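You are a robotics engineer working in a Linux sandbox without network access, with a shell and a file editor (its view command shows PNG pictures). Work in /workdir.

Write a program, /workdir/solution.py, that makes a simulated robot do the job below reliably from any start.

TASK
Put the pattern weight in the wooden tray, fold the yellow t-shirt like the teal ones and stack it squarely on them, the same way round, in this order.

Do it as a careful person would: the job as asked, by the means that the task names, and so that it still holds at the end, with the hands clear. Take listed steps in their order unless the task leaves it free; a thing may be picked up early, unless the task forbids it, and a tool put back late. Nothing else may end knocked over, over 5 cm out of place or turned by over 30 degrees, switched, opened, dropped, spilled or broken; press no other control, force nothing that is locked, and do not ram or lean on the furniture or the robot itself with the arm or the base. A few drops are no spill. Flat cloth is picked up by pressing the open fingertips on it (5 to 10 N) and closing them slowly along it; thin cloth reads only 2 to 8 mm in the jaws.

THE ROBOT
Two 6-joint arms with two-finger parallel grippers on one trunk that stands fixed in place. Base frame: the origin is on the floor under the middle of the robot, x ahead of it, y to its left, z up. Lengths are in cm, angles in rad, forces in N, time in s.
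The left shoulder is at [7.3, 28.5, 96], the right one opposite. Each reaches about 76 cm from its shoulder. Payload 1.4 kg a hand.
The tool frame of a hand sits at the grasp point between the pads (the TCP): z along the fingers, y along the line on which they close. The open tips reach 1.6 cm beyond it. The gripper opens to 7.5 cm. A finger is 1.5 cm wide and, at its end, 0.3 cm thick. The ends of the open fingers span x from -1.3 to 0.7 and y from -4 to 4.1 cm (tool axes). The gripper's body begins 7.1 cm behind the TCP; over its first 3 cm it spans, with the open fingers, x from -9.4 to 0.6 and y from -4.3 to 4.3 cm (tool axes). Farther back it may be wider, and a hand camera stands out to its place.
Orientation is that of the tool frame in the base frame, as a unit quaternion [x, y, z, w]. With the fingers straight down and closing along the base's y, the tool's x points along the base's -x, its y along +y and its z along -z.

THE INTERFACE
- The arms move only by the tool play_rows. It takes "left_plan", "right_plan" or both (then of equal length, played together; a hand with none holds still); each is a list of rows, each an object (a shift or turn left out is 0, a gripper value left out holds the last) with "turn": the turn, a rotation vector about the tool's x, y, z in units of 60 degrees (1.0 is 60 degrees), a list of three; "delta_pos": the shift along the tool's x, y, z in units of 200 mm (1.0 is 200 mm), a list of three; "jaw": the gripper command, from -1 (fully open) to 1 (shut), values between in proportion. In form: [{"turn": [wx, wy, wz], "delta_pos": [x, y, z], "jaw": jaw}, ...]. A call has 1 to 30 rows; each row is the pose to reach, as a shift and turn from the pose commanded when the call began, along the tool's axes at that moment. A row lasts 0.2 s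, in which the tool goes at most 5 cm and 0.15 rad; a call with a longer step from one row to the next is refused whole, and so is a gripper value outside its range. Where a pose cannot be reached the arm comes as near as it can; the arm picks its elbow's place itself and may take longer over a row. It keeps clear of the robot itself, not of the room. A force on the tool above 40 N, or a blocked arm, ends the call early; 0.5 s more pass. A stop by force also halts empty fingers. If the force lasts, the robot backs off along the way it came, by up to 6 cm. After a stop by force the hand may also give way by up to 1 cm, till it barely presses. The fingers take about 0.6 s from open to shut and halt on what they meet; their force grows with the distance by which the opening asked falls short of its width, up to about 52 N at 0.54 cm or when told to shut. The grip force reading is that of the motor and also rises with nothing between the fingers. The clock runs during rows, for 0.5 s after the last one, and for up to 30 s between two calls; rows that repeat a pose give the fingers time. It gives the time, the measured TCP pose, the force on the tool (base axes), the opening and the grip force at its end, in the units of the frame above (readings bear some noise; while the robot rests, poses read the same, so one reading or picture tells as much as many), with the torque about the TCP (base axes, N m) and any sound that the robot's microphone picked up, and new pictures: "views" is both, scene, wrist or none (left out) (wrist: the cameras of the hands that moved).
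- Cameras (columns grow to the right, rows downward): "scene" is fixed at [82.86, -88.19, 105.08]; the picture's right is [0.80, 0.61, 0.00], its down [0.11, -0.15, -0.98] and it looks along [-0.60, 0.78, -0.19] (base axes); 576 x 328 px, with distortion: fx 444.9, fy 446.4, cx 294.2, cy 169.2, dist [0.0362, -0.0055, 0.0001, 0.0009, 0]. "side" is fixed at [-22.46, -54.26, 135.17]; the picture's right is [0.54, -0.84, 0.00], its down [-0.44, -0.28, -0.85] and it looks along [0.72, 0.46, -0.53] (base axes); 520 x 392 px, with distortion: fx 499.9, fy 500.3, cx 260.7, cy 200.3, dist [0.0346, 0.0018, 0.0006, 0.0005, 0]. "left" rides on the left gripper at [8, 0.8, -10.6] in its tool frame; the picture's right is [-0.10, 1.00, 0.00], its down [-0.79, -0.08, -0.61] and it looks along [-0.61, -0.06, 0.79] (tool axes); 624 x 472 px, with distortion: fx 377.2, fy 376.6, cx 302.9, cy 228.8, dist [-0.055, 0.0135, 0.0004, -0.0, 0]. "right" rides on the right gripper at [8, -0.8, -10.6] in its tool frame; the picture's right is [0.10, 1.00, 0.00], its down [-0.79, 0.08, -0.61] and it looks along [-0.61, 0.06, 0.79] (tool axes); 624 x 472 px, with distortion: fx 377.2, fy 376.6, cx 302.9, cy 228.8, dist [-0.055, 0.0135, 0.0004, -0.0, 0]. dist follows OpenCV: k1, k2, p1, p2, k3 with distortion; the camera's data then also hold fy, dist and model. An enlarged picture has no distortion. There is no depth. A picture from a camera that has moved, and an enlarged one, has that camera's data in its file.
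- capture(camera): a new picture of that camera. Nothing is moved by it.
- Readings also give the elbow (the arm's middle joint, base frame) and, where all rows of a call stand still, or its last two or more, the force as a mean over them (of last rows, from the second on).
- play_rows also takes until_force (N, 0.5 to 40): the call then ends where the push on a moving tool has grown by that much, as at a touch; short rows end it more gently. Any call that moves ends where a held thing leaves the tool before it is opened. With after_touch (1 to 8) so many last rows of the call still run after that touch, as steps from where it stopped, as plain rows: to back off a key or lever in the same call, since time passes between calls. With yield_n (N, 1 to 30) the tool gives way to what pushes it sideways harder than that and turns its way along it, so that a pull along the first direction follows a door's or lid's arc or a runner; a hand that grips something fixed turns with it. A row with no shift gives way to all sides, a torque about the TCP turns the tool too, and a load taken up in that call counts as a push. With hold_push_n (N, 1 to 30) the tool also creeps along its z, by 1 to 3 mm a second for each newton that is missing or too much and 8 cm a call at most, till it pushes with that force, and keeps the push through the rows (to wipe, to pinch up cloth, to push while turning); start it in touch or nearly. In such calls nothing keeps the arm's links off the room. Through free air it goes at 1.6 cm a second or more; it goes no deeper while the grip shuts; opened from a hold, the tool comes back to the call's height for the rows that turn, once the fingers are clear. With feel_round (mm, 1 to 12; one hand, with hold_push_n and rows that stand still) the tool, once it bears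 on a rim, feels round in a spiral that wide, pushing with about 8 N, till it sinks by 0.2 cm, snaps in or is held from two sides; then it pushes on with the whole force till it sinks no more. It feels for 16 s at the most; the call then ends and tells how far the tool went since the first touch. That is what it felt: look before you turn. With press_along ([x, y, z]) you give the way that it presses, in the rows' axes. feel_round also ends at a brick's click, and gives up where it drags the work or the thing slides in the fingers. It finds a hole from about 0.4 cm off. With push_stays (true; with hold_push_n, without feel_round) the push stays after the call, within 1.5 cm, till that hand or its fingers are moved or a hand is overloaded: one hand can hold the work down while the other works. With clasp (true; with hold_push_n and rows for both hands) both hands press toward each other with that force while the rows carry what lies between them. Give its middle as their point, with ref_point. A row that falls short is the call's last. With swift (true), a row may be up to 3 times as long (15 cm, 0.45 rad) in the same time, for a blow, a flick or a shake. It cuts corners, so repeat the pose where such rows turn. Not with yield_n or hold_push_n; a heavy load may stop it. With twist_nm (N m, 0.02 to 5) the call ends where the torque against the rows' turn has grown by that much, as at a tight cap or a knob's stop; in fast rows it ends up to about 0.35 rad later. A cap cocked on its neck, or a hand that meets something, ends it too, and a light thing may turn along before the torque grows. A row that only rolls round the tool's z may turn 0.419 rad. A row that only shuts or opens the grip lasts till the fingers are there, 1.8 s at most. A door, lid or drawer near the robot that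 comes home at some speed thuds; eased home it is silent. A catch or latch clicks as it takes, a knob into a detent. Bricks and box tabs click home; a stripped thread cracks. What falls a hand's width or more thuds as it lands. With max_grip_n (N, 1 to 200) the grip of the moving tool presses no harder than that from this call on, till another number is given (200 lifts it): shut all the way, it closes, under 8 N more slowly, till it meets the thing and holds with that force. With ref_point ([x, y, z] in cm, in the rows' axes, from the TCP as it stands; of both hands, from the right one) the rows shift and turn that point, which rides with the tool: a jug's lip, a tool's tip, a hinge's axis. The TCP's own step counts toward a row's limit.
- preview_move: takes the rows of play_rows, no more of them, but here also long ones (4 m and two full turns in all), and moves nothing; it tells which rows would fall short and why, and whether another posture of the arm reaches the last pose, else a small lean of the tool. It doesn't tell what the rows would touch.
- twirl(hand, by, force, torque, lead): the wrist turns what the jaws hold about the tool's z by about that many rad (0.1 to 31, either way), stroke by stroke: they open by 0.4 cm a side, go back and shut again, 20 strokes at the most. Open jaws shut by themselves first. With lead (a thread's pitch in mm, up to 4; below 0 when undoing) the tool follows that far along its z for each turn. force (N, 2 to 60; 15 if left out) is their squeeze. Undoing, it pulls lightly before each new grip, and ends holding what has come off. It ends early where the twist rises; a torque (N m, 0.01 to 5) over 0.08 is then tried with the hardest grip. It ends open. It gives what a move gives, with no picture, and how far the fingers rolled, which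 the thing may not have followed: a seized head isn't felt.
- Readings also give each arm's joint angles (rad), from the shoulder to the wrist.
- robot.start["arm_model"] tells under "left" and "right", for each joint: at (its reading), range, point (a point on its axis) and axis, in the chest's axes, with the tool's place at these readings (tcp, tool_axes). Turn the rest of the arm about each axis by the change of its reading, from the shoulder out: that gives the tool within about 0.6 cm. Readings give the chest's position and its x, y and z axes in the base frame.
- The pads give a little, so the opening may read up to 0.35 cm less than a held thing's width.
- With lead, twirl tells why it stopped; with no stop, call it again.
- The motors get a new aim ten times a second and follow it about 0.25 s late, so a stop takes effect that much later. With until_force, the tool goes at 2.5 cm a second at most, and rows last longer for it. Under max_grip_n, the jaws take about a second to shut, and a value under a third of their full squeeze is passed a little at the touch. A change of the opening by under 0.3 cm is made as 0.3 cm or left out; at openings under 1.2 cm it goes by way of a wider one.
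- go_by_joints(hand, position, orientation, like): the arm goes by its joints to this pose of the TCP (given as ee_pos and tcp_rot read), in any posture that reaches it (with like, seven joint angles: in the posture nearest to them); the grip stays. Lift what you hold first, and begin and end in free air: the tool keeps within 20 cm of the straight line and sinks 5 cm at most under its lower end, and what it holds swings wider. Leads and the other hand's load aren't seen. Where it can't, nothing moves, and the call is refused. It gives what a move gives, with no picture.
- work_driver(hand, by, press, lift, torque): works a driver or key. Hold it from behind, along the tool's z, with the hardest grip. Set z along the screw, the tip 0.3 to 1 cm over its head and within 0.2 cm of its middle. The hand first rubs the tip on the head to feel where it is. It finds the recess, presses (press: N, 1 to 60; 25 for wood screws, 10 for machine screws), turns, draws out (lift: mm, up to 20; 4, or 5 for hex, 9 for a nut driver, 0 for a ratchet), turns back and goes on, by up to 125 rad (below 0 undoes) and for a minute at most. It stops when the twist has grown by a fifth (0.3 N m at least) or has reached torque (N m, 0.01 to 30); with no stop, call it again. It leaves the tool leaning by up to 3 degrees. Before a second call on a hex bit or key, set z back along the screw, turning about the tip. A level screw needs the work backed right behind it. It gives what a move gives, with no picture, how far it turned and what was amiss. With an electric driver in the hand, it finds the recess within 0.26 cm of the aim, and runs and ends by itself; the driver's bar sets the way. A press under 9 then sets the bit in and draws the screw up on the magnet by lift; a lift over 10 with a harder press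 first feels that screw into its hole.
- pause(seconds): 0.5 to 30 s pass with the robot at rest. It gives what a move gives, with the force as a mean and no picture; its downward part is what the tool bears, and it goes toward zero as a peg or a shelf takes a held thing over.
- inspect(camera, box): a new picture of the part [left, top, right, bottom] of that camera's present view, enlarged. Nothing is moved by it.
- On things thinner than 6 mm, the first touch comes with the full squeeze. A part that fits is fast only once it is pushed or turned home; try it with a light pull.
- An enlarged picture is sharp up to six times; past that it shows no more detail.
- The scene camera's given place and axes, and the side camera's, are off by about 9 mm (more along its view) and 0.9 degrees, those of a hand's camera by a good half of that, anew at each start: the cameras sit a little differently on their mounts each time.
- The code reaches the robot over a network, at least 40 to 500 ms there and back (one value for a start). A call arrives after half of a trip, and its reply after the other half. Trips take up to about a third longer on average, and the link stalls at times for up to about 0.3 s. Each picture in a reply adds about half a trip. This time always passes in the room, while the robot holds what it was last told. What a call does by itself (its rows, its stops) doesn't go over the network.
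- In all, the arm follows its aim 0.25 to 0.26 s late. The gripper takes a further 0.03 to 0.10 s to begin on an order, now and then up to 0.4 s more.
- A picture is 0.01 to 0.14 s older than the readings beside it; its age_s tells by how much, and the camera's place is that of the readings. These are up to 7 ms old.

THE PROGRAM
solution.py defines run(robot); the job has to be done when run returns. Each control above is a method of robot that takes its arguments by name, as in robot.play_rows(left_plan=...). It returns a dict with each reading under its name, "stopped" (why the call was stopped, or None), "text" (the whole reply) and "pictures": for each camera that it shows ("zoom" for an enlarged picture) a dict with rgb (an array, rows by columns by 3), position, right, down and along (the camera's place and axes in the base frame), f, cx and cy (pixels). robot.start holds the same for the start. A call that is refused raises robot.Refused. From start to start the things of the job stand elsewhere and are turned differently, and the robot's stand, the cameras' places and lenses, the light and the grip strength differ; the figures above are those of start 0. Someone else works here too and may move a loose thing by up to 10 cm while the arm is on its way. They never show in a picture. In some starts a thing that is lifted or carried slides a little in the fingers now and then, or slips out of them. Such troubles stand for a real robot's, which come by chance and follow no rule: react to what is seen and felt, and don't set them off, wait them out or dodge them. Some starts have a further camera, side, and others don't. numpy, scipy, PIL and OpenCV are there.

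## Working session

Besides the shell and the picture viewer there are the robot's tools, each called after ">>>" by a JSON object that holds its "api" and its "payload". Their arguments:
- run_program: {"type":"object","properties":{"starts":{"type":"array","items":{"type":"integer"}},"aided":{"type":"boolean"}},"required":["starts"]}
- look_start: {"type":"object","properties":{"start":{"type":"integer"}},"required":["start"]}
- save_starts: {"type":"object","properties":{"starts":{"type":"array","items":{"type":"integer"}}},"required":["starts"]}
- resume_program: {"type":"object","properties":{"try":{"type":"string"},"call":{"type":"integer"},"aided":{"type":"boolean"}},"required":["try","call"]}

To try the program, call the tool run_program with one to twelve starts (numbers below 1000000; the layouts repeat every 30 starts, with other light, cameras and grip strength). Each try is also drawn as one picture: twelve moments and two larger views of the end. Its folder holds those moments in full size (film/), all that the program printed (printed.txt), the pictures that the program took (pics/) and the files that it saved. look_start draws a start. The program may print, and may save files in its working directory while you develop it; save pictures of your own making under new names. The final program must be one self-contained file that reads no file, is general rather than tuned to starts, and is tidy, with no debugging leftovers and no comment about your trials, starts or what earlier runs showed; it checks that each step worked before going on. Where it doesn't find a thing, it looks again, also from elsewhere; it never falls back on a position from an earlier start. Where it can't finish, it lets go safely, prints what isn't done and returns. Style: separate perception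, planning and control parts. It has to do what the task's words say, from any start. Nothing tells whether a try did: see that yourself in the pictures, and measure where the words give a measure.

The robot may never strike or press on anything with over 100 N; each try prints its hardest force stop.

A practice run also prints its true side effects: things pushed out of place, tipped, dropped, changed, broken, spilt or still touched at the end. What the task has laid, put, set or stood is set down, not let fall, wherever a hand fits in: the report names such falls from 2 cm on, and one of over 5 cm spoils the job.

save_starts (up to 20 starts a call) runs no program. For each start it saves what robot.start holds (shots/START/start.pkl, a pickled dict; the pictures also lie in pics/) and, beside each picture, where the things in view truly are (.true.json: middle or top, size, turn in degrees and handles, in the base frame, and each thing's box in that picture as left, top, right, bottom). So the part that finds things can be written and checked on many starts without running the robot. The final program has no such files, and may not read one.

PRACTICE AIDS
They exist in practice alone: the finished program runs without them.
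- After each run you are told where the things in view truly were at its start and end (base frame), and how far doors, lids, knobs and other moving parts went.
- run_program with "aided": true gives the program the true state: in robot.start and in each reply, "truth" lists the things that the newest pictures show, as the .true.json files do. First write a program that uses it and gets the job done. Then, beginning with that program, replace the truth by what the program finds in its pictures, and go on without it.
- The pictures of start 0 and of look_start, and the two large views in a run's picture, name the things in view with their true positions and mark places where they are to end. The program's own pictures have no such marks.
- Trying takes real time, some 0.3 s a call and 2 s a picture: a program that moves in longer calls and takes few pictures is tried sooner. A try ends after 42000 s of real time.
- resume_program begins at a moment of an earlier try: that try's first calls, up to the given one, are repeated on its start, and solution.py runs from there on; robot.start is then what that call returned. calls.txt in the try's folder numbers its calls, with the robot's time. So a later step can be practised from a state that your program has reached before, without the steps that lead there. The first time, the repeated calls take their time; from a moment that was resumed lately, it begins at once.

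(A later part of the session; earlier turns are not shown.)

```bash
cd /workdir/dev; cat src/g_ctrl.py src/h_job.py src/i_shirt.py
```

```text
# ======================================================================================
# Control: moving the arms
# ======================================================================================

class Arms:
    """Plays paths of joint angles, making up for the joints' friction and the wrists' slowness."""
    FRICTION = np.radians([0.38, 1.2, 1.0, 0.9, 0.68, 0.6])
    LEAD = np.array([0.0, 0.0, 0.0, 0.8, 0.6, 0.7])

    def __init__(self, robot):
        self.robot, self.reply = robot, robot.start
        self.reach = Reach({hand: ArmModel(hand) for hand in HANDS})
        self.q = {hand: read_joints(self.reply, hand) for hand in HANDS}
        self.aim, self.sent, self.pose, self.adrift = {}, {}, {}, set()
        self.way = {hand: np.zeros(6) for hand in HANDS}
        self.drive = {hand: np.zeros(6) for hand in HANDS}
        self.friction = {hand: self.FRICTION.copy() for hand in HANDS}
        for hand in HANDS:
            self.restart(hand)

    def take(self, reply):
        self.reply = reply
        for hand in HANDS:
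            q = read_joints(reply, hand)
            self.way[hand] = np.clip(self.way[hand] + (q - self.q[hand]) / 0.01, -1, 1)
            self.q[hand] = q

    def restart(self, hand):
        """Go on from the measured pose, as the commanded one is known only roughly."""
        self.aim[hand], self.sent[hand], self.drive[hand] = self.q[hand], forward(hand, self.q[hand]), np.zeros(6)
        self.pose[hand] = self.reach.pose(hand, self.q[hand])
        self.adrift.add(hand)

    def anchor(self, hand):
        """In free air, make the robot's commanded pose the one that is assumed here."""
        place, axes = self.sent[hand]
        try:
            self.take(self.robot.go_by_joints(hand=hand, position=place.tolist(), like=list(self.reply[hand + '_joint angles']),
                                              orientation=Rotation.from_matrix(axes).as_quat().tolist()))
        except self.robot.Refused:
            return
        if self.reply['stopped']:
            self.restart(hand)
        else:
            self.adrift.discard(hand)

    def tip(self, hand):
        place, axes = self.reach.models[hand].tool(self.q[hand], self.way[hand])
        return place + TIP_Z * axes[:, 2]

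    def opening(self, hand):
        return self.reply[hand + '_gripper_width']

    def commands(self, hand, path):
        """The joint angles to ask for so that the arm follows this path."""
        before, asked = self.aim[hand], []
        drive = self.drive[hand]
        for q, after in zip(path, path[1:] + path[-1:]):
            drive = np.clip(drive + (q - before) / 0.005, -1, 1)
            wanted = q + drive * self.friction[hand] + self.LEAD * np.clip(after - q, -0.2, 0.2)
            asked.append(np.clip(wanted, JOINT_LOW - (0, 0, 0.1, 0, 0, 0) + 0.01, JOINT_HIGH - 0.01))
            before = q
        self.aim[hand], self.drive[hand] = path[-1], drive
        return asked

    def play(self, paths, openings=None, settle=0, **options):
        """Follow a list of joint angles per hand, one for each row; openings gives the jaws' gap per row."""
        if least_gap(self.aim, paths) < min(0.0, arm_gap(self.aim) - 0.5):
            raise Blocked('the arms would meet')
        paths = {hand: list(path) + [path[-1]] * settle for hand, path in paths.items()}
        asked = {hand: [forward(hand, q) for q in self.commands(hand, path)] for hand, path in paths.items()}
        rows, before = [], {hand: self.sent[hand] for hand in paths}
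        for i in range(len(next(iter(paths.values())))):
            steps = {hand: (asked[hand][i][0] - before[hand][0], turn_between(before[hand][1], asked[hand][i][1])) for hand in paths}
            parts = max(max(math.ceil(length(shift) / 14.5), math.ceil(length(turn) / 0.43), 1) for shift, turn in steps.values())
            for share in np.arange(1, parts + 1) / parts:
                poses = {hand: (before[hand][0] + share * shift, before[hand][1] @ rot_vec(share * turn))
                         for hand, (shift, turn) in steps.items()}
                rows.append((poses, openings[i] if openings and i < len(openings) else None))
            before = rows[-1][0]
        for first in range(0, len(rows), 30):
            last = first + 30 >= len(rows)
            self.send(rows[first:first + 30], {key: value for key, value in options.items() if last or key != 'views'})

    def send(self, rows, options):
        plans = {}
        for hand in rows[0][0]:
            place, axes = self.sent[hand]
            plan = plans[hand + '_plan'] = []
            for poses, opening in rows:
                plan.append({'delta_pos': ((poses[hand][0] - place) @ axes / 20).tolist(),
                             'turn': (turn_between(axes, poses[hand][1]) / (math.pi / 3)).tolist()})
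                if opening is not None:
                    plan[-1]['jaw'] = 1 - 2 * float(opening) / JAW_OPEN
        self.take(self.robot.play_rows(**plans, swift=True, **options))
        self.sent.update(rows[-1][0])
        if self.reply['stopped'] or 'out of reach' in self.reply['text']:
            for hand in rows[0][0]:
                self.restart(hand)
            raise Blocked(self.reply['stopped'] or 'a pose is out of reach')

    def learn_friction(self):
        """After a long move that has settled: shift the friction estimates by part of what is left over."""
        for hand in HANDS:
            left_over = (self.aim[hand] - self.q[hand]) * np.trunc(self.drive[hand])
            self.friction[hand] = np.clip(self.friction[hand] + 0.25 * np.clip(left_over, -0.008, 0.008),
                                          0.4 * self.FRICTION, 1.8 * self.FRICTION)

    def travel(self, goals, opening=None, clearance=10.0, **options):
        """Go through free air to these joint angles, one arm after the other where they would meet."""
        orders = [[goals]] + [[{hand: goals[hand]} for hand in order] for order in itertools.permutations(goals)]
        plans = []
        for order in orders:
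            now, legs, gap = dict(self.aim), [], 1.5
            for leg in order:
                legs.append(joint_path(now, leg, clearance))
                gap = min(gap, least_gap(now, legs[-1]))
                now.update(leg)
            plans.append((gap, legs))
        for paths in max(plans, key=lambda plan: plan[0])[1]:
            self.play(paths, [opening], **options)

    def go(self, poses, opening=None, **options):
        """Travel to these poses."""
        poses = self.reach.track([poses], Reach.LOOSE, poses)[0]
        self.travel({hand: self.reach.joints(hand, pose) for hand, pose in poses.items()}, opening, **options)
        self.pose.update(poses)

    def poses(self, hands):
        return {hand: self.pose[hand] for hand in hands}

    def follow(self, rows, openings=None, stiffness=Reach.LOOSE, **options):
        """Pass through poses per hand, one for each row, as nearly in their orientation as the arms can."""
        track = self.reach.track(rows, stiffness, self.poses(rows[0]))
        self.play({hand: [self.reach.joints(hand, poses[hand]) for poses in track] for hand in rows[0]}, openings, **options)
        self.pose.update(track[-1])

    def glide(self, stations, speed=20.0, opening=None, **options):
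        """Pass smoothly through these stations."""
        self.follow(rows_through([self.poses(stations[0]), *stations], speed), [opening], **options)

    def shift(self, hands, shift, speed=20.0, **options):
        self.glide([shifted(self.poses(hands), shift)], speed, **options)

    def jaws(self, hands, opening, **options):
        self.play({hand: [self.aim[hand]] for hand in hands}, [opening], **options)

    def rest(self, hands=HANDS, opening=JAW_OPEN):
        goals = {hand: REST[hand] for hand in hands}
        goals = {hand: q for hand, q in goals.items() if length(q - self.aim[hand]) > 0.02}
        if goals:
            self.travel(goals, opening)
        for hand in self.adrift.intersection(hands):
            self.anchor(hand)

    def view(self, hand):
        return View(hand, self.reply['pictures'][hand], self.q[hand], self.way[hand], self.q[other_hand(hand)])


# ======================================================================================
# The job
# ======================================================================================

class Bench:
    """The robot at its table: looks around, and knows where the things last stood."""

    def __init__(self, robot):
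        self.arms = Arms(robot)
        self.eyes = self.reach = self.viewpoints = None
        self.table = self.tray = self.pile = self.weight = self.cloth = None

    def survey(self):
        """Look over the whole table, calibrate the arms on these pictures and find the things."""
        arms, views = self.arms, []
        arms.rest()
        for postures in SURVEY:
            arms.travel({hand: mirrored(hand, posture) for hand, posture in zip(HANDS, postures)},
                        JAW_OPEN, settle=4, views='wrist')
            arms.learn_friction()
            views += [arms.view(hand) for hand in HANDS]
        arms.rest()
        self.settle_in(views)

    def settle_in(self, views):
        self.eyes = Eyes(views)
        self.reach = self.arms.reach = Reach(self.eyes.models)
        chart = TableMap([self.eyes.prepare(view) for view in views], Frame(np.array([50.0, -8.0]), 0.0), (96, 156), 3, 1.0)
        self.weight = find_weight(chart)
        cloth, teal = find_cloth(chart, [(self.weight, WEIGHT_RADIUS + 0.5)]), find_teal(chart)
        self.cloth = Patch(chart, cloth)
        self.table = find_table(chart, self.cloth.middle)
        self.tray = find_tray(chart, self.table)
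        self.pile = fit_box(chart.outline(teal))
        self.viewpoints = Viewpoints(self.eyes, self.has_room)

    def has_room(self, points):
        """Whether these points of a hand stay over the part of the table that is in use, and off the trunk."""
        local = self.table.local(points[:, :2])
        ends = self.table.local([self.tray.frame.origin, self.pile.frame.origin])[:, 1]
        return bool(local[:, 0].max() < 55 and ends.min() - 30 < local[:, 1].min() and local[:, 1].max() < ends.max() + 20
                    and points[:, 0].min() > 14)

    def let_go(self):
        """Open the hands that are down at the table and raise them."""
        arms = self.arms
        low = [hand for hand in HANDS if arms.tip(hand)[2] < TABLE_Z + 12]
        if low:
            arms.jaws(low, JAW_OPEN, settle=1)
            arms.pose.update({hand: self.reach.pose(hand, arms.aim[hand]) for hand in low})
            arms.shift(low, 12 * UP)
        if arms.adrift:
            arms.rest()

    def photograph(self, centre, radius, count, hands=HANDS):
        """Views of a disc on the table, taken with one hand at a time."""
        chosen, views = self.viewpoints.choose(centre, radius, count, hands), []
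        for hand in sorted(hands, key=lambda hand: -length(self.arms.aim[hand] - REST[hand])):
            postures = [q for who, q in chosen if who == hand]
            while postures:
                self.arms.rest([other_hand(hand)])
                postures.sort(key=lambda q: length(q - self.arms.aim[hand]))
                self.arms.travel({hand: postures.pop(0)}, JAW_OPEN, settle=4, views='wrist')
                views.append(self.eyes.prepare(self.arms.view(hand)))
        return views

    def chart(self, centre, radius, count, height, scale=5, hands=HANDS):
        views = self.photograph(centre, radius, count, hands)
        return TableMap(views, Frame(np.array(centre, float), self.table.angle), (2 * radius + 12,) * 2, scale, height)


class WeightStep:
    """Puts the pattern weight in the tray, by way of a spot in the middle if no arm reaches both."""
    EASY_TILT, MOST_TILT = 0.5, 0.73
    TRAY_FLOOR, TRAY_RIM = 0.5, 2.2
    GRIP_HEIGHT, CARRY_HEIGHT = 0.25, 1.6

    def __init__(self, bench):
        self.bench, self.arms, self.reach = bench, bench.arms, bench.reach

    def run(self):
        bench = self.bench
        for _ in range(8):
            if bench.tray.distance(bench.weight) < -WEIGHT_RADIUS:
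                return
            try:
                self.move_on()
            except Blocked:
                bench.let_go()
            self.look_again()
        raise Unfinished('the pattern weight is not in the tray')

    def look_again(self):
        bench = self.bench
        for radius, count in ((16, 3), (30, 6), (45, 10)):
            chart = bench.chart(bench.weight, radius, count, 1.0, 4)
            weight = find_weight(chart)
            if weight is not None:
                bench.weight = weight
                if length(weight - bench.tray.frame.origin) > 8:
                    chart = bench.chart(bench.tray.frame.origin, 20, 3, 1.0, 4)
                bench.tray = find_tray(chart, bench.table) or bench.tray
                return
        raise Unfinished('the pattern weight is lost from sight')

    def tilts(self, hand, place):
        """The tilts with which this hand can work at this place while the other one rests."""
        found = set()
        for tilt in np.arange(-0.4, self.MOST_TILT, 0.02):
            poses = [Pose(at_height(place, height), outward(hand, place), tilt) for height in (0, 5)]
            if not any(self.reach.strains({hand: pose}).any() for pose in poses):
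                found.add(tilt)
        return found

    def move_on(self):
        """Carry the weight to the tray, or to where it can be taken anew for that."""
        bench = self.bench
        terrain = Terrain(bench.table, [(bench.cloth.distance, 7.0), (bench.pile.distance, 4.2), (bench.tray.distance, self.TRAY_RIM)])
        handover = terrain.handover(bench.weight)
        spots = bench.tray.frame.world([(x * (bench.tray.size[0] / 2 - 5.5), 0) for x in (0, -1, 1)])
        options = []
        for hand in HANDS:
            taking = self.tilts(hand, bench.weight)
            for spot in spots:
                options += [(abs(tilt) + 0.03 * length(spot - spots[0]), hand, tilt, spot, True) for tilt in taking & self.tilts(hand, spot)]
            if length(handover - bench.weight) > 6:
                options += [(abs(tilt) + self.EASY_TILT, hand, tilt, handover, False) for tilt in taking & self.tilts(hand, handover)]
        if not options:
            raise Unfinished('the pattern weight or its tray is out of reach')
        _, hand, tilt, goal, into_tray = min(options, key=lambda option: option[0])
        if self.pick_up(hand, tilt):
            self.carry(hand, *terrain.route(hand, bench.weight, goal), into_tray)

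    def sight(self, hand):
        """The hand's present picture as a map of what lies around its fingers."""
        view = self.bench.eyes.prepare(self.arms.view(hand))
        return TableMap([view], Frame(self.arms.tip(hand)[:2], 0.0), (30, 30), 8, 0.7)

    def pick_up(self, hand, tilt):
        bench, arms = self.bench, self.arms

        def above(height):
            return {hand: Pose(at_height(bench.weight, height), outward(hand, bench.weight), tilt)}

        arms.rest([other_hand(hand)])
        arms.go(above(12), JAW_OPEN)
        for height in (8.0, 4.5):
            for _ in range(3):
                arms.glide([above(height)], settle=3, views='wrist')
                seen = find_weight(self.sight(hand))
                if seen is None:
                    return False
                moved, bench.weight = length(seen - bench.weight), seen
                if moved < 1.2:
                    break
        arms.glide([above(self.GRIP_HEIGHT)], 6.0, settle=2)
        arms.jaws([hand], 0.0, settle=1)
        if self.holds(hand):
            return True
        bench.let_go()
        return False

    def holds(self, hand):
        return abs(self.arms.opening(hand) - 2 * WEIGHT_RADIUS + 0.2) < 0.7

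    def carry(self, hand, places, heights, into_tray):
        bench, arms = self.bench, self.arms
        held, grip = arms.pose[hand], arms.tip(hand)[2] - TABLE_Z

        def over(place, height):
            return {hand: Pose(at_height(place, grip + height), outward(hand, place), held.tilt)}

        track = [over(place, height + self.CARRY_HEIGHT) for place, height in zip(places, heights)]
        arms.glide(track[:1], 6.0)
        for first in range(0, len(track), 9):
            bench.weight = arms.tip(hand)[:2]
            if not self.holds(hand):
                return bench.let_go()
            arms.follow(track[first:first + 9])
        floor = self.TRAY_FLOOR if into_tray else 0.0
        if into_tray and not self.is_over_tray(hand):
            back = np.flatnonzero(heights == heights.min())[-1]
            arms.follow(track[back:][::-1])
            places, floor = places[:back + 1], 0.0
        bench.weight = places[-1]
        arms.glide([over(places[-1], floor - 0.25)], 4.0, settle=1)
        return bench.let_go()

    def is_over_tray(self, hand):
        """Whether there is wood all around the held weight, as far as the hand's camera sees."""
        self.arms.play({hand: [self.arms.aim[hand]]}, settle=1, views='wrist')
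        chart = self.sight(hand)
        near = chart.seen & (np.linalg.norm(chart.places - self.arms.tip(hand)[:2], axis=-1) < 4.0)
        return is_bare(chart.tones)[near].sum() < 0.1 * near.sum() + 1


class ClothHands:
    """Pinches, carries and lays cloth."""
    PRESS, HELD = 1.0, 0.06

    def __init__(self, bench):
        self.bench, self.arms, self.reach = bench, bench.arms, bench.reach

    def holding(self):
        return [hand for hand in HANDS if self.HELD < self.arms.opening(hand) < 2.5]

    def pinch(self, poses, opening, rise=6.0):
        """Press the open fingertips down at these poses and shut them."""
        arms = self.arms
        arms.rest([hand for hand in HANDS if hand not in poses])
        arms.go(shifted(poses, rise * UP), opening, settle=1)
        heights = [0.75 * rise, 0.3 * rise + 0.8, 1.2, 0.7, 0.1, -self.PRESS / 2, -self.PRESS, -self.PRESS]
        arms.follow([shifted(poses, height * UP) for height in heights], stiffness=Reach.LEVEL)
        arms.follow([shifted(poses, -(self.PRESS + deeper) * UP) for deeper in (0.2, 0, 0.2, 0)], [opening / 2, 0.0], Reach.LEVEL)
        if set(poses) - set(self.holding()):
            raise Blocked('a hand has not caught the cloth')

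    def release(self, hands, opening):
        self.arms.jaws(hands, opening)
        self.arms.shift(hands, 10 * UP, 30)

    def stretch(self, station, width):
        """Draw the hands apart until the cloth between them is taut; gives their distance then."""
        for _ in range(8):
            measured = length(self.arms.tip('left') - self.arms.tip('right'))
            if width - measured > 1.2 or len(self.holding()) < 2:
                break
            width += 3.5
            self.arms.glide([station(width)])
        return measured + 0.3

    def swing_over(self, poses, goals, height, lean, speed):
        """Carry what is pinched in an arc to these places, leaning the fingers back on the way."""
        stations = []
        for share in np.linspace(0, 1, 9)[1:]:
            stations.append({})
            for hand, pose in poses.items():
                way = goals[hand] - pose.tip[:2]
                rise = max(0.38 * length(way), 2.5) * math.sin(share * math.pi) + height * share
                stations[-1][hand] = Pose(at_height(pose.tip[:2] + way * (1 - math.cos(share * math.pi)) / 2, rise), pose.yaw, pose.tilt,
                                          pose.lean - share * lean * (unit(way) @ heading(pose.yaw + math.pi / 2)))
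        self.arms.glide(stations, speed, settle=1)


class Span:
    """Two hands that hold an edge of cloth between them, each turned to that edge as it was at the pinch."""

    def __init__(self, poses):
        gap = poses['left'].tip - poses['right'].tip
        self.width, self.angle = length(gap), bearing(gap) - math.pi / 2
        self.turns = {hand: np.clip(wrap(pose.yaw - self.angle), -0.5, 0.5) for hand, pose in poses.items()}
        self.leans = {hand: np.clip(pose.lean, -0.2, 0.2) for hand, pose in poses.items()}

    def at(self, frame, along, height, width=None):
        half = (width or self.width) / 2
        return {hand: Pose(at_height(frame.world((along, SIDE[hand] * half)), height), frame.angle + self.turns[hand], 0.0, self.leans[hand])
                for hand in HANDS}


def pinch_poses(reach, places, closing, slack=0.5):
    """Poses that pinch at a place per hand, closing along a direction as far as the slack lets them, or None."""
    wanted = {}
    for hand, place in places.items():
        yaw = closing_yaw(hand, place, closing)
        yaw = outward(hand, place) + np.clip(yaw - outward(hand, place), -slack, slack)
        wanted[hand] = Pose(at_height(place, 0.0), yaw)
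    if len(places) == 2:
        lean = np.clip((17 - length(places['left'] - places['right'])) / 30, 0, 0.2)
        for hand, pose in wanted.items():
            pose.lean = SIDE[hand] * lean
    return reach.settle(wanted, Reach.LEVEL)
```

```bash
cd /workdir/dev; cat lab0.py lab1.py l1.py harness.py; cat rep.sh mkstate.py fake.py
```

```text
def face_truth():
    t = DEV.truth.get('yellow t-shirt'); return t and 'own_corners' in t and round(cv2.contourArea(np.array(t['own_corners'], np.float32)[:, :2].copy(), True))
def teal():
    return ' '.join('%s(%.1f %.1f %.0f)' % (k[-1], *t['centre'][:2], t['yaw'] + 90) for k, t in sorted(DEV.truth.items()) if 'teal' in k)
def show(p): return {h[0]: (q.tip[:2], np.degrees(q.angles()).round().astype(int)) for h, q in p.items()}
class Cloth:
    def __init__(self, bench, P):
        self.bench, self.arms, self.reach, self.P, self.H = bench, bench.arms, bench.reach, P, ClothHands(bench)
        self.site = choose_site(bench.table, [bench.tray, bench.pile]); log('site', self.site)
        self.centre = self.site.world((19, 0)); self.res = []
    def paint(self, F, pts=None):
        if dry(self.arms.robot): self.arms.robot.paint(F.world(PATTERN.outline if pts is None else pts))
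    def look(self, tag, centre=None, radius=26, count=5, angle=None, height=0.8, hands=HANDS):
        b = self.bench
        chart = b.chart(self.centre if centre is None else centre, radius, count, height, 6, hands)
        b.cloth = Patch(chart, find_cloth(chart, [(b.weight, WEIGHT_RADIUS + 1)]))
        dump_chart(chart, tag); self.score = 0
        if angle is not None:
            self.frame, self.score = PATTERN.fit(b.cloth, angle + np.radians(np.arange(-54, 55, 6)))
            self.res.append((shirt_truth()[0], face_truth() > 0))
        log('LOOK', tag, shirt_truth(), face_truth(), 'area', round(b.cloth.area), 'score', round(self.score), getattr(self, 'frame', None))
        return b.cloth
    def take(self, places, w, rise=6.0, slack=1.2, closing=None):
        if closing is None: closing = bearing(places['left'] - places['right'])
        for k in range(4):
            poses = pinch_poses(self.reach, places, closing, slack)
            if poses is None:
                places = {h: p - 2 * heading(self.site.angle) for h, p in places.items()}; log('UNREACHABLE'); continue
            log('PINCH', show(poses))
            try:
                self.H.pinch(poses, w, rise); return poses
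            except Blocked as e:
                log('MISS', e); self.H.release(list(poses), w)
                places = {h: p + (h not in self.H.holding()) * 1.0 * unit(self.bench.cloth.middle - p) for h, p in places.items()}
        raise Unfinished('pinch')
    def limit(self, span, us, z, most, width=None):
        for u in us:
            w = span.at(self.site, u, z, width); p = self.reach.settle(w)
            if p and max(q.slant() for q in p.values()) < most: return u
        return us[-1]
    def hang(self, poses, u0, H, rise):
        span = Span(poses); span.width = max(span.width - 0.5, 16)
        self.arms.glide([shifted(poses, rise * UP), span.at(self.site, u0, H)], 35, settle=1)
        if not dry(self.arms.robot): span.width = self.H.stretch(lambda d: span.at(self.site, u0, H, d), span.width)
        log('HANG', span.width, DEV.truth.get('yellow t-shirt', {}).get('own_corners'))
        return span
    def relay(self, places, drag, drop, heap=False, near=None, slack=1.2):
        P = self.P; poses = self.take(places, P['w'], 10.0 if heap else 6.0, 0.5 if heap else slack); span = Span(poses); H = drop + 4
        edge = -self.bench.table.local(self.site.origin)[0]
        if drag:
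            u1 = self.limit(span, np.arange(38.5 - drop if near is None else near, 12, 0.5), 0, 0.4)
            u0 = self.limit(span, np.arange(u1 + drop + P['over'], 20, -1.0), H, 1.45)
        else:
            u1 = self.limit(span, np.arange(drop, 20, -0.5), 0, 0.72)
            u0 = self.limit(span, np.arange(max(u1 - drop - P['over'], edge - 3), 10, 1.0), H, 1.0)
        log('LAY', u0, u1, H)
        span = self.hang(poses, u0, H, 10 if heap else 4); s = np.sign(u1 - u0)
        self.arms.glide([span.at(self.site, u, z) for u, z in ((u0 + s * 0.5, drop + 1), (u1 - s * 2.5, 1.5), (u1, 0.0))], P['v'], settle=1)
        self.H.release(HANDS, P['w'])
    def twist(self, places, drop):
        P = self.P; poses = self.take(places, P['w']); span = Span(poses); H = drop + 2; S = self.site
        spot = np.array([max(44, self.bench.table.origin[0] + 15), np.clip(S.world((15, 0))[1] + 3, -6, 6)])
        def st(shift, a, z):
            w = span.at(Frame(spot + shift, a), 0, z); return {h: Pose(p.tip, outward(h, p.tip)) for h, p in w.items()}
        span.width = max(span.width - 1.5, 19); a = P['ta']
        self.arms.glide([shifted(poses, 4 * UP), st((4, -14), 0.3 * a, H)], 35)
        self.arms.glide([st((3, -13), 0.55 * a, 22), st((0, -9), 0.85 * a, 11), st((0, -2), a, 1.5), st((0, 0), a, 0)], 30, settle=1)
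        tips = {other_hand(h): self.arms.tip(h)[:2] for h in HANDS}
        self.H.release(HANDS, P['w'])
        if P.get('tlook'): self.look('twist', spot, 20, 3)
        else: self.arms.rest()
        return tips
    def corner(self, F, along, y, w, limit, ins=1.2, mid=19.0, out=-0.4):
        c = self.bench.cloth; x, side = along * heading(F.angle), np.sign(y) * heading(F.angle + math.pi / 2)
        start = c.exit(F.world((mid, y)), x, 24) - ins * x
        return c.exit(start, side, limit) - (w / 2 - out - 0.8) * side
    def two(self, pts): return dict(zip(HANDS, sorted(pts, key=lambda p: -self.site.local(p)[1])))
    def hem(self): return self.two([self.corner(self.frame, -1, s * 10.5, self.P['w'], 7) for s in (1, -1)])
    def shoulders(self): return self.two([self.corner(self.frame, 1, s * self.P['sy'], self.P['w'], 3.5, 1.3, 26) for s in (1, -1)])
    def fold_in(self, s, xs, line):
        """pinch the outline at these places along the shirt, and mirror them in the fold line"""
        F, c, w, P = self.frame, self.bench.cloth, self.P['wf'], self.P; side = s * heading(F.angle + math.pi / 2); opts = []
        for back in (0, 2, 4, 6, 8):
            pts = [c.exit(F.world((x + (back if x < 8 else 0), s * 6)), side, 18) - (w / 2 - P['out']) * side for x in xs]
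            goals = [F.world((x, s * (2 * line - (y - w / 2) + 0.3))) for x, y in F.local(pts) * (1, s)]
            for hands in itertools.permutations(HANDS, len(xs)):
                poses = pinch_poses(self.reach, dict(zip(hands, pts)), bearing(side), 1.6)
                ends = poses and self.reach.settle({h: Pose(at_height(g, 1), poses[h].yaw, poses[h].tilt) for h, g in zip(hands, goals)})
                if ends: opts.append((sum(abs(p.tilt) + 3 * abs(p.lean) + 2 * abs(wrap(p.yaw + math.pi / 2 - bearing(side), math.pi)) + 0.003 * reach_distance(h, p.tip) for d in (poses, ends) for h, p in d.items()), poses, dict(zip(hands, goals))))
            if opts: break
        if not opts or (len(xs) == 2 and min(o[0] for o in opts) > 6.5): log('NOFOLD', xs, [o[0] for o in opts]); return False
        cost, poses, goals = min(opts, key=lambda o: o[0]); log('FOLD', s, xs, cost, F.local(pts).tolist(), show(poses))
        try:
            self.H.pinch(poses, w); self.H.swing_over(poses, goals, 1.0, P['lean'], 16)
        except Blocked as e:
            log('MISS', e); self.bench.let_go(); self.arms.rest(); return False
        self.H.release(list(poses), 2.0); return True
    def sides(self):
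        P, F = self.P, self.frame; c = self.bench.cloth
        hem = {s: F.local(c.exit(F.world((19, s * 10.5)), -heading(F.angle), 24))[0] + P['hin'] for s in (1, -1)}
        for s in (1, -1):
            if not (P.get('both') and self.fold_in(s, [P['sx'], hem[s]], P['line'])): self.fold_in(s, [P['sx']], P['line']); hem[s] = [hem[s]]
        self.look('s1', radius=23, count=3)
        for s in (1, -1):
            if isinstance(hem[s], list): self.fold_in(s, hem[s], P['line'] - 0.3)
        self.paint(F, [(0, 9), (36, 9), (38.5, 4), (38.5, -4), (36, -9), (0, -9)])
        for k in range(2):
            c = self.look('strip', radius=23, count=3); L = F.local(c.outline); done = True
            for s in (1, -1):
                x, y = (L * (1, s))[np.argmax(L[:, 1] * s)]; log('worst', s, x, y)
                if y > P['line'] + 2.3 and k < 1: self.fold_in(s, [np.clip(x, 2, 33)], P['line']); done = False
            if done: break
    def half(self):
        F, w, P = self.frame, 3.0, self.P; L = F.local(self.bench.cloth.outline); ends = np.percentile(L[:, 0], [1, 99]); fold = ends[1] - 19.6
        mid = np.mean(np.percentile(L[(L[:, 0] > 8) & (L[:, 0] < 30), 1], [10, 90])); log('strip', ends, mid)
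        x = heading(F.angle); pts = [self.bench.cloth.exit(F.world((26, s * P['hy'])), x, 24) - 1.2 * x for s in (1, -1)]
        poses = self.take(self.two(pts), w)
        goals = {h: F.world((2 * fold - F.local(p.tip[:2])[0] + 1.5, F.local(p.tip[:2])[1])) for h, p in poses.items()}
        for k in range(8):
            if self.reach.settle({h: Pose(at_height(goals[h], 2.5), p.yaw, 0.5, p.lean) for h, p in poses.items()}): break
            goals = {h: g + x for h, g in goals.items()}; log('SHORT')
        self.H.swing_over(poses, goals, 2.5, 0.0, 22); self.H.release(HANDS, 3.0)
        return F.world((fold - 9.5, mid))
    def see_pile(self, guess, loaded=False, count=2):
        b = self.bench; ch = b.chart(guess.origin, 13, count, 6.0 if loaded else 3.6, 6, ('right',))
        if dry(self.arms.robot): return guess
        mask = blobs(opened(is_teal(ch.tones) | is_yellow(ch.tones), 1.2 * ch.scale))[0] if loaded else find_teal(ch)
        box = square_up(ch.outline(mask), guess.angle); log('SEE', box.frame.origin, round(math.degrees(box.frame.angle)), box.size, teal())
        if loaded: dump_chart(ch, 'ride')
        return box.frame
    def slide_pile(self, F, miss, lead, tol, obstacles, loaded=False):
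        b, arms = self.bench, self.arms; pu = Pusher(self.reach, 'right'); right = b.table.local(self.home.origin)[1] - 8
        def crowding(states, touch):
            found = [8 - b.table.local(states[..., :2])[..., 0], 27 - touch[..., 0], right - b.table.local(states[..., :2])[..., 1]]
            for o in obstacles:
                found += [5 - o.distance(touch), 3.5 - np.min([o.distance(on_pile(states, u, v)) for u, v in itertools.product((-9.6, 0, 9.6), (-8.6, 0, 8.6))], axis=0)]
            return np.maximum(found, 0).sum(0)
        for k in range(10):
            state = np.array([*F.origin, F.angle])
            if miss(state) < tol: break
            plan = pu.plan(F, miss, crowding); log('PLAN', miss(state), [(int(s.quarter), float(s.offset), float(s.distance)) for s in plan])
            if not plan: break
            st = plan[0]; after = pu.advance(state, np.array(st.quarter), np.array(st.offset), np.array(st.distance))[0]
            rows, w = pu.rows(F, Stroke(st.quarter, st.offset, st.distance + 0.3)), 0.0; log('PUSH', show(rows[0]), show(rows[-1]), 'w %.1f' % w, 'expect', after[:2], round(math.degrees(after[2])))
            arms.rest(['left']); arms.go(shifted(rows[0], 10 * UP), w, settle=1); arms.glide(rows[:1], 14)
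            arms.follow(rows[1:], settle=1); back = rows[-3]['right'].tip - rows[-1]['right'].tip
            arms.glide([shifted(rows[-1], back), shifted(rows[-1], back + 10 * UP)], 15)
            F = self.see_pile(Frame(after[:2], after[2]), loaded)
        return F
    def stack(self, packet, pile):
        P, arms = self.P, self.arms; F, size, c = packet.frame, packet.size, self.bench.cloth; w = P['wp']; x, y = heading(F.angle), heading(F.angle + math.pi / 2)
        if P['pp'] == 'side':
            pts = [c.exit(c.exit(F.world((0, s * 6)), -x) + 1.3 * x, s * y, 5) - s * (w / 2 - P['pout']) * y for s in (1, -1)]; closing = None
        else:
            pts = [c.exit(F.world((0, s * 7.0)), -x) + (w / 2 - P['pout']) * x for s in (1, -1)]; closing = F.angle
        poses = self.take(self.two(pts), w, 8.0, 2.0, closing)
        local = {h: F.local(p.tip[:2]) for h, p in poses.items()}; turn = wrap(pile.angle - F.angle); fold = -size[0] / 2
        inset = np.mean([l[0] for l in local.values()]) - fold if P['pp'] == 'side' else 0.7
        def at(G, u, z, turn):
            return {h: Pose(at_height(G.world((u, local[h][1])), z), p.yaw + turn, p.tilt, p.lean) for h, p in poses.items()}
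        end = -PILE_SIZE[0] / 2 + inset; L = 19.5; top = PILE_HEIGHT + L + 3
        u0 = next((u for u in np.arange(end + L + P['pover'], 0, -1.0) if self.reach.settle(at(pile, u, top, turn))), 0); log('STACK', u0, end, turn)
        arms.glide([shifted(poses, 3 * UP), at(F, fold + 10, 17, 0), at(F, fold + 10, top, 0)], 20, views='both')
        arms.glide([at(pile, u0, top, turn)], 20, settle=2, views='both')
        arms.glide([at(pile, u0 - 0.5, top - 3, turn), at(pile, end + 2, PILE_HEIGHT + 2.5, turn), at(pile, end, PILE_HEIGHT + P['pz'], turn)], 14, settle=1, views='both')
        self.H.release(HANDS, w)
def fold(C, pts, goals, w=3.0, closing=math.pi / 2, lean=0.0, height=1.0, tag='f', arc=0.45, speed=14, slack=1.6):
    F, arms = C.frame, C.arms
    poses = pinch_poses(C.reach, {h: F.world(p) for h, p in pts.items()}, F.angle + closing, slack); log('FOLD', pts, goals, show(poses))
    C.H.pinch(poses, w); st = []
    for share in np.linspace(0, 1, 9)[1:]:
        st.append({})
        for h, pose in poses.items():
            way = F.world(goals[h]) - pose.tip[:2]; rise = max(arc * length(way), 2.5) * math.sin(share * math.pi) + height * share
            st[-1][h] = Pose(at_height(pose.tip[:2] + way * (1 - math.cos(share * math.pi)) / 2, rise), pose.yaw, pose.tilt, pose.lean - share * lean * (unit(way) @ heading(pose.yaw + math.pi / 2)))
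    (arms.glide(st[:4], speed), snap(tag + '_mid'), arms.glide(st[4:], speed, settle=1), snap(tag + '_end')) if tag else arms.glide(st, speed, settle=1)
    C.H.release(list(poses), 2.0); tag and snap(tag + '_rel')
def begin(robot, angle=math.pi):
    b = restore(robot); C = Cloth(b, {}); C.look('start', angle=angle, count=3); return b, C
def profile(C, c):
    L = C.frame.local(c.outline); out = []
    for x in (2, 6, 12, 18, 22, 26, 30, 33, 35):
        m = np.abs(L[:, 0] - x) < 0.4; out.append('%d:%.1f/%.1f' % (x, L[m, 1].min(), L[m, 1].max()) if m.any() else '')
    log('PROFILE', L[:, 0].min().round(1), L[:, 0].max().round(1), *out); return L
def fetch(C, obstacles):
    b = C.bench; t = DEV.truth['folded teal t-shirt']; b.arms.rest()
    C.home = C.see_pile(Frame(b.pile.frame.origin, 0.0), count=3)
    return C.slide_pile(C.home, laying_miss, 0.0, 1.0, obstacles)
def hem_over(C, w=3.0, end=35.0):
    F, c = C.frame, C.bench.cloth; y = heading(F.angle + math.pi / 2)
    pts = {h: F.local(c.exit(F.world((2.2, 0)), s * y, 12)) - (0.8, s * (w / 2 - 0.2)) for h, s in (('right', 1), ('left', -1))}
    fold(C, pts, {h: (end, p[1]) for h, p in pts.items()}, w, height=2.5, tag='half', arc=0.42, speed=18)
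def carry_far(C, pile, pts, w, closing, drop, end, tag='lay', over=1.0, pz=1.0, slack=1.6):
    """hang the packet by its collar end and lay it moving away from the robot"""
    F, arms = C.frame, C.arms
    poses = pinch_poses(C.reach, {h: F.world(p) for h, p in pts.items()}, F.angle + closing, slack); log('TAKE', pts, show(poses))
    C.H.pinch(poses, w, 8.0); snap(tag + '_pinch'); B = Frame(F.world((np.mean([p[0] for p in pts.values()]), 0)), F.angle + math.pi)
< truncated lines 198-203 >
...[at(pile, u0, PILE_HEIGHT + drop), at(pile, (u0 + end) / 2 - 1, PILE_HEIGHT + drop / 2 + 1)], 12); snap(tag + '_mid', pile.origin)
    arms.glide([at(pile, end - 2, PILE_HEIGHT + 3), at(pile, end, PILE_HEIGHT + pz)], 12, settle=1); snap(tag + '_down', pile.origin)
    C.H.release(HANDS, w); snap(tag + '_rel', pile.origin)
    dump_chart(C.bench.chart(pile.origin, 14, 4, 6.0, 8), 'laid'); log('LAID', shirt_truth(), DEV.truth['yellow t-shirt'], teal())
def edge_pinch(C, poses, w, outs, rise=8.0, keep=1.0):
    """pinch with the inner finger standing still"""
    arms, P = C.arms, 1.0
    arms.rest([h for h in HANDS if h not in poses]); arms.go(shifted(poses, rise * UP), w, settle=1)
    arms.follow([shifted(poses, z * UP) for z in [0.75 * rise, 0.3 * rise + 0.8, 1.2, 0.7, 0.1, -P / 2, -P, -P]], stiffness=Reach.LEVEL)
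    ws = np.linspace(w, 0, 6)[1:]
    rows = [{h: p.moved(np.array([*(-outs[h] * keep * (w - x) / 2), -P])) for h, p in poses.items()} for x in [*ws, 0, 0]]
    arms.follow(rows, list(ws), Reach.LEVEL); log('HELD', [arms.opening(h) for h in poses])
    return shifted(rows[-1], P * UP)
def carry_near(C, pile, G, pts, w, closing, drop, end, tag='lay', over=2.0, pz=1.0, point=0.0):
    """G: frame on the fold edge that points away from the robot; hang the packet by its fold and lay it moving toward the robot"""
    arms = C.arms
    poses = pinch_poses(C.reach, {h: G.world(p) for h, p in pts.items()}, G.angle + closing, 2.0); log('TAKE', pts, show(poses))
    poses = edge_pinch(C, poses, w, {h: heading(G.angle) if closing == 0 else SIDE[h] * heading(G.angle + math.pi / 2) for h in HANDS}); snap(tag + '_pinch', G.origin)
    ys = {h: G.local(p.tip[:2])[1] for h, p in poses.items()}
    def at(B, u, z, point=0.0): return {h: Pose(at_height(B.world((u, ys[h])), z), p.yaw + wrap(B.angle - G.angle), p.tilt + (point if closing else 0), p.lean - (0 if closing else SIDE[h] * point)) for h, p in poses.items()}
    top = PILE_HEIGHT + drop + 3
    arms.glide([at(G, -2.5, 3), at(G, -6, 0.75 * drop), at(G, -9, top)], 18, settle=1); snap(tag + '_up', G.world((-9, 0)))
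    u0 = end + drop + over
    arms.glide([at(pile, u0, top)], 16, settle=3); snap(tag + '_over', pile.origin)
    arms.glide([at(pile, u0 - 0.7, PILE_HEIGHT + drop), at(pile, (u0 + end) / 2 - 1, PILE_HEIGHT + drop / 2 + 1, point / 2)], 12); snap(tag + '_mid', pile.origin)
    arms.glide([at(pile, end + 1.5, PILE_HEIGHT + 3, point), at(pile, end, PILE_HEIGHT + pz, point)], 12, settle=1); snap(tag + '_down', pile.origin)
    C.H.release(HANDS, 3.0); snap(tag + '_rel', pile.origin)
    dump_chart(C.bench.chart(pile.origin, 14, 4, 6.0, 8), 'laid'); log('LAID', shirt_truth(), DEV.truth['yellow t-shirt']['corners'], teal())
def roll(C, poses, goals, height, end, speed=14, tag='', lean=0.0, centre=None, snaps=(3, 6)):
    """carry what is pinched at a steady low height to the goals"""
    arms = C.arms; st = []
    for share, rise in ((0.03, 0.3), (0.12, 0.7), (0.25, 1), (0.45, 1), (0.6, 1), (0.75, 1), (0.9, 0.6), (1, 0)):
        st.append({})
        for h, p in poses.items():
            way = goals[h] - p.tip[:2]; base = (p.tip[2] - TABLE_Z) * (1 - share) + end * share
            st[-1][h] = Pose(at_height(p.tip[:2] + way * share, base + rise * height), p.yaw, p.tilt, p.lean - share * lean * (unit(way) @ heading(p.yaw + math.pi / 2)))
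    k = 0
    for n in (snaps if tag else ()):
        arms.glide(st[k:n], speed); k = n; snap(f'{tag}_{n}', *(centre or ()))
    arms.glide(st[k:], speed, settle=1); tag and snap(tag + '_end', *(centre or ()))
def sweep(C, hand, path, tilt=0.5, speed=10, yaw=None, opening=0.0):
    st = [{hand: Pose(at_height(C.frame.world(p[:2]), p[2]), wrap(C.frame.angle + math.pi) if yaw is None else yaw, tilt)} for p in path]
    C.arms.rest([other_hand(hand)]); C.arms.go(shifted(st[0], 5 * UP), opening, settle=1); C.arms.glide(st[:1], 10); C.arms.glide(st[1:], speed, settle=1)
def body(robot):
    b = restore(robot); C = Cloth(b, {}); F = C.frame = Frame(np.array([62., -0.7]), 3.3336); X, Y = heading(F.angle), heading(F.angle + math.pi / 2)
    c = C.look('strip', count=2); w = 3.0
    pts = {h: c.exit(F.world((26, s * 6.6)), X, 24) - 1.6 * X for h, s in (('right', 1), ('left', -1))}
    want = {h: Pose(at_height(p, 0), wrap(F.angle + math.pi) - SIDE[h] * math.pi / 2, 0.3) for h, p in pts.items()}
    poses = C.reach.settle(want, np.array([4.0, 0.7, 8.0])); log('TAKE', pts, show(poses))
    C.H.pinch(poses, w); snap('half_pinch', (32, -6), 14); log('HELD', [C.arms.opening(h) for h in HANDS])
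    roll(C, poses, {h: F.world((1.5, F.local(p.tip[:2])[1])) for h, p in poses.items()}, 6.5, 3.0, tag='half', snaps=(2, 4, 6)); log('NOTE', show(C.arms.pose))
    C.H.release(HANDS, 2.5); snap('half_rel', (54, -3), 16)
    c = C.look('half', F.world((9, 0)), 14, 3, height=2.5); profile(C, c); log('MARK', DEV.n)
def run(robot): devrun(robot, body)


# ---- development harness (not part of the final program) ----
import pickle, time, traceback, json, os
np.set_printoptions(precision=1, suppress=True, linewidth=200)
LAYOUT={(52.6, -12.9): 0, (48.0, -8.1): 1, (53.7, -11.4): 2, (51.2, -7.0): 3, (35.7, 31.7): 4, (57.3, -4.3): 5, (55.1, 7.0): 6, (35.6, -0.3): 7, (41.2, -18.2): 8, (35.4, -7.8): 9, (40.2, -7.5): 10, (46.4, -7.7): 11, (52.1, -7.2): 12, (56.8, -6.1): 13, (49.8, -4.9): 14, (41.9, -11.3): 15, (46.1, -3.0): 16, (47.7, -18.1): 17, (53.0, -20.6): 18, (45.9, -5.0): 19, (39.4, -9.4): 20, (48.7, 0.9): 21, (49.3, -9.4): 22, (35.7, 27.2): 23, (43.2, -4.5): 24, (53.9, -4.4): 25, (51.4, -0.3): 26, (59.3, 6.5): 27, (56.9, -11.8): 28, (60.3, -8.5): 29}
class DEV:
    f = None; t0 = time.time(); n = 0; truth = {}; nchart = 0; bench = None; tag = ''
def log(*a):
    if DEV.f is None: DEV.f = open('log.txt', 'w')
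    print(*a, file=DEV.f, flush=True)
def note_truth(r):
    for t in r.get('truth') or []:
        if 'centre' in t: DEV.truth[t['name'] + ('0' if 'teal' in t['name'] and t['centre'][2] < 76 else '')] = t
def rgb_of(t):
    g = t[..., 2]; return np.clip(np.exp(np.stack([g - t[..., 1], g, g + t[..., 0]], -1)) * 190 - 8, 0, 255).astype(np.uint8)
def caller():
    st = [f.name for f in traceback.extract_stack()]
    skip = {'caller', 'call', 'send', 'play', 'run', 'take', '<module>', '_run_code', '_run_module_as_main', 'main', '_take', '<lambda>', 'devrun'}
    return '/'.join([s for s in st if s not in skip][-3:])
_take = Arms.take
def take(self, r):
    ts = self.reply['time_s']; _take(self, r); DEV.n += 1; note_truth(r); s = ''
    for h in HANDS:
        if h in getattr(DEV, 'moved', HANDS):
            p, R = self.reach.models[h].tool(self.aim[h], 0); p = p + TIP_Z * R[:, 2]
            s += f" |{h[0]} {self.tip(h) - (0, 0, 74)} e{self.tip(h) - p} F{np.round(r[h + '_ft_force']).astype(int)} w{r[h + '_gripper_width']:.2f}"
    if len(getattr(DEV, 'moved', HANDS)) == 2: s += ' g%.0f' % arm_gap(self.q)
    extra = [l for l in r['text'].split('\n') if any(w in l for w in ('out of reach', 'leant', 'sound', 'heard'))]
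    log(f"{DEV.n} t{r['time_s']:.0f} +{r['time_s'] - ts:.1f} R{time.time() - DEV.t0:.0f} {caller()}{s}", r['stopped'] or '', *extra)
Arms.take = take
_send = Arms.send
def send(self, rows, options):
    DEV.moved = list(rows[0][0]); _send(self, rows, options)
Arms.send = send
def slim(v):
    return dict(hand=v.hand, q=v.q, way=v.way, other_q=v.other_q, jpg=cv2.imencode('.png', v.rgb)[1], lens=v.lens, dist=v.dist, mount=v.mount, place=v.place, axes=v.axes, free=np.packbits(v.free) if v.free is not None else None)
def dump_chart(ch, tag):
    DEV.nchart += 1; name = f'ch{DEV.nchart:02d}_{tag}'
    cv2.imwrite(name + '.png', rgb_of(ch.tones))
    pickle.dump(dict(views=[slim(v) for v in ch.views], frame=(ch.frame.origin, ch.frame.angle), shape=ch.shape, scale=ch.scale, height=ch.height, truth=dict(DEV.truth), call=DEV.n, whites=DEV.bench.eyes.whites), open(name + '.pkl', 'wb'))
    log('CHART', name, 'call', DEV.n)
_settle = Bench.settle_in
def settle_in(self, views):
    DEV.bench = self
    pickle.dump([slim(v) for v in views], open('survey.pkl', 'wb'))
    _settle(self, views); dump_chart(self.cloth.chart, 'survey') if 0 else None
    log('misfit', self.eyes.misfit, 'friction', [np.degrees(f).round(2).tolist() for f in self.arms.friction.values()], 'options', len(self.viewpoints.options))
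    log('weight', self.weight, DEV.truth.get('pattern weight', {}).get('centre'), 'tray', self.tray, 'table', self.table)
Bench.settle_in = settle_in
def devrun(robot, body):
    note_truth(robot.start)
    y = DEV.truth.get('yellow t-shirt'); DEV.layout = y and LAYOUT.get(tuple(y['centre'][:2]))
    try: body(robot)
    except Exception:
        log(traceback.format_exc()); print(traceback.format_exc()[-200:])
    print('real %.0f' % (time.time() - DEV.t0))
def dry(robot): return type(robot).__name__ == 'Fake'
def shirt_truth():
    t = DEV.truth.get('yellow t-shirt'); return t and (t['lies_open'], round(t['top_z'] - 74, 1))
def restore(robot):
    import base64, zlib
    S = pickle.loads(zlib.decompress(base64.b64decode(STATE))); b = DEV.bench = Bench(robot); e = b.eyes = Eyes.__new__(Eyes); e.__dict__.update(S['eyes'])
    e.models = {h: ArmModel(h) for h in HANDS}
    for h, f in zip(HANDS, S['friction']): e.models[h].__dict__.update(S['models'][h]); b.arms.friction[h] = f
    b.reach = b.arms.reach = Reach(e.models); b.table = Frame(*S['table']); b.tray, b.pile = (Box(Frame(*S[k][:2]), S[k][2]) for k in ('tray', 'pile'))
    b.weight = b.tray.frame.origin; b.viewpoints = Viewpoints(e, b.has_room)
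    for h in HANDS:
        b.arms.restart(h); b.arms.anchor(h)
    return b
def snap(tag, centre=(46, -2), half=26, cam='scene'):
    robot = DEV.bench.arms.robot
    if dry(robot): return
    if not hasattr(DEV, 'cam'): DEV.cam = robot.capture(camera=cam)['pictures'][cam]; DEV.ns = 0
    c = DEV.cam; d = at_height(centre, 6) - c['position']; z = d @ c['along']; u, v = c['cx'] + c['f'] * (d @ c['right']) / z, c['cy'] + c['f'] * (d @ c['down']) / z; r = c['f'] * half / z
    H, W = c['rgb'].shape[:2]
    rep = robot.inspect(camera=cam, box=[int(max(u - r, 0)), int(max(v - 0.55 * r, 0)), int(min(u + r, W - 1)), int(min(v + 0.55 * r, H - 1))])
    DEV.ns += 1; cv2.imwrite(f'sn{DEV.ns:02d}_{tag}.png', rep['pictures']['zoom']['rgb'][..., ::-1])
cd /workdir/dev; python3 ms.py $1 "${2:-.}" ${3:-4} ${4:-480} ${5:-0.6}; head -1 ../runs/$1*/log.txt | cut -c1-30;  grep -h "PROFILE\|SEE\|TAKE\|HELD\|LAID\|LOOK\|MARK\|rror\|Blocked\|NOTE" ../runs/$1*/log.txt | cut -c1-200
# python3 mkstate.py RUN START -> dev/st/RUN_START.py with the calibration of that try
from ld import *
import base64,zlib,re
run,k=sys.argv[1:3];d=f'../runs/{run}_start{k}'
V=[unslim(s) for s in pickle.load(open(d+'/survey.pkl','rb'))]
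for v in V: v.rgb=v.rgb.copy()
e=Eyes(V);log=open(d+'/log.txt').read()
fr=eval(re.search(r'friction (\[\[.*?\]\])',log).group(1))
chart=TableMap([e.prepare(v) for v in V],Frame(np.array([50.0,-8.0]),0.0),(96,156),3,1.0)
w=find_weight(chart);cl=Patch(chart,find_cloth(chart,[(w,3)]));table=find_table(chart,cl.middle);tray=find_tray(chart,table);pile=fit_box(chart.outline(find_teal(chart)))
S=dict(models={h:m.__dict__ for h,m in e.models.items()},eyes={k:v for k,v in e.__dict__.items() if k!='models'},friction=np.radians(fr),table=(table.origin,table.angle),
 tray=(tray.frame.origin,tray.frame.angle,tray.size),pile=(pile.frame.origin,pile.frame.angle,pile.size))
os.makedirs('st',exist_ok=True);open(f'st/{run}_{k}.py','w').write('STATE = %r\n'%base64.b64encode(zlib.compress(pickle.dumps(S))));print(table,tray,pile)
# dry run: kinematics only, pictures rendered from an ortho mosaic of an old run
from c4 import *
import runpy
class Fake:
    class Refused(Exception): pass
    def __init__(s,k):
        s.start=pickle.load(open(f'/workdir/shots/{k}/start.pkl','rb'))
        V,T,M,G=load(f'../runs/007_start{k}');prep(V,G);s.G=G
        s.ch=TableMap(V,Frame(np.array([50.,-8]),0),(110,170),6,0.7);s.im=rgb_of(s.ch.tones)[:,:,::-1].copy()
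        s.im=np.clip(s.im+cv2.GaussianBlur(np.random.default_rng(0).normal(size=s.im.shape[:2])*14,(0,0),1.5)[...,None],0,255).astype(np.uint8)
        s.start['truth']=list(T.values());s.st=dict(s.start);s.pose={h:forward(h,read_joints(s.start,h)) for h in HANDS}
        s.v={h:View(h,s.start['pictures'][h],read_joints(s.start,h),0,0) for h in HANDS};s.weight=True
    def rep(s,views=()):
        r=dict(s.st);r['pictures']={};r['text']=''
        for h in HANDS:
            q=inverse(h,*s.pose[h]);sg=SIDE[h]
            r[h+'_joint angles']=[-sg*q[0],q[1],0,q[2],q[3],sg*q[4]+math.pi/2,-sg*q[5]]
            if h in views:
                v=s.v[h];p,R=s.pose[h];v.place=p+R@v.mount[0];v.axes=R@v.mount[1]
                if not hasattr(v,'rr'): v.rr=v.rays(np.moveaxis(np.indices((472,624))[::-1],0,-1).reshape(-1,2))
                c=s.ch.cells(meet_plane(v.place,v.rr@v.axes.T,0.3)).reshape(472,624,2)[...,::-1].astype(np.float32)
                im=cv2.remap(s.im,np.ascontiguousarray(c),None,cv2.INTER_LINEAR,borderValue=(170,170,170));im[s.G[h]]=30
                r['pictures'][h]=dict(s.start['pictures'][h],rgb=im,position=v.place,right=v.axes[:,0],down=v.axes[:,1],along=v.axes[:,2])
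        return r
    def paint(s,P):
        if not hasattr(s,'bg'):
            m=grown(is_yellow(s.ch.tones),10);s.bg=s.im.copy();s.bg[m]=np.median(s.im[is_bare(s.ch.tones)],0)
        s.im=s.bg.copy();cv2.fillPoly(s.im,[np.round(s.ch.cells(P)[:,::-1]).astype(np.int32)],(190,158,60));s.weight=False
    def go_by_joints(s,hand,position,orientation,like=None):
        s.pose[hand]=(np.array(position),Rotation.from_quat(orientation).as_matrix());return s.rep()
    def pause(s,seconds): return s.rep()
    def play_rows(s,**k):
        mv=[]
        for h in HANDS:
            if h+'_plan' not in k: continue
            mv.append(h);p0,R0=s.pose[h];pp,Rp=p0,R0;assert len(k[h+'_plan'])<=30
            for i,r in enumerate(k[h+'_plan']):
                p=p0+R0@np.array(r['delta_pos'])*20;R=R0@rot_vec(np.array(r['turn'])*np.pi/3)
                if length(p-pp)>15 or length(turn_between(Rp,R))>0.45: print('TOO LONG',h,i,p)
                if joint_margins(inverse(h,p,R)).min()<-0.15: print('UNREACH',h,p)
                pp,Rp=p,R
                if 'jaw' in r: w=(1-r['jaw'])*3.75;s.st[h+'_gripper_width']=max(w,4.7 if s.weight else 0.4)
            s.pose[h]=(p,R);n=len(k[h+'_plan'])
        g=arm_gap({h:inverse(h,*s.pose[h]) for h in HANDS})
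        if g<0: print('GAP',round(g,1))
        s.st['time_s']+=0.2*n+0.6
        return s.rep(mv if k.get('views') in('wrist','both') else ())
if __name__=='__main__':
    for k in sys.argv[1:]:
        os.chdir('/workdir/dev');f=Fake(int(k));os.makedirs('/workdir/tmp/fake',exist_ok=True);os.chdir('/workdir/tmp/fake');runpy.run_path(os.environ.get('S','/workdir/solution.py'))['run'](f);print(k,f.st['time_s'])
```

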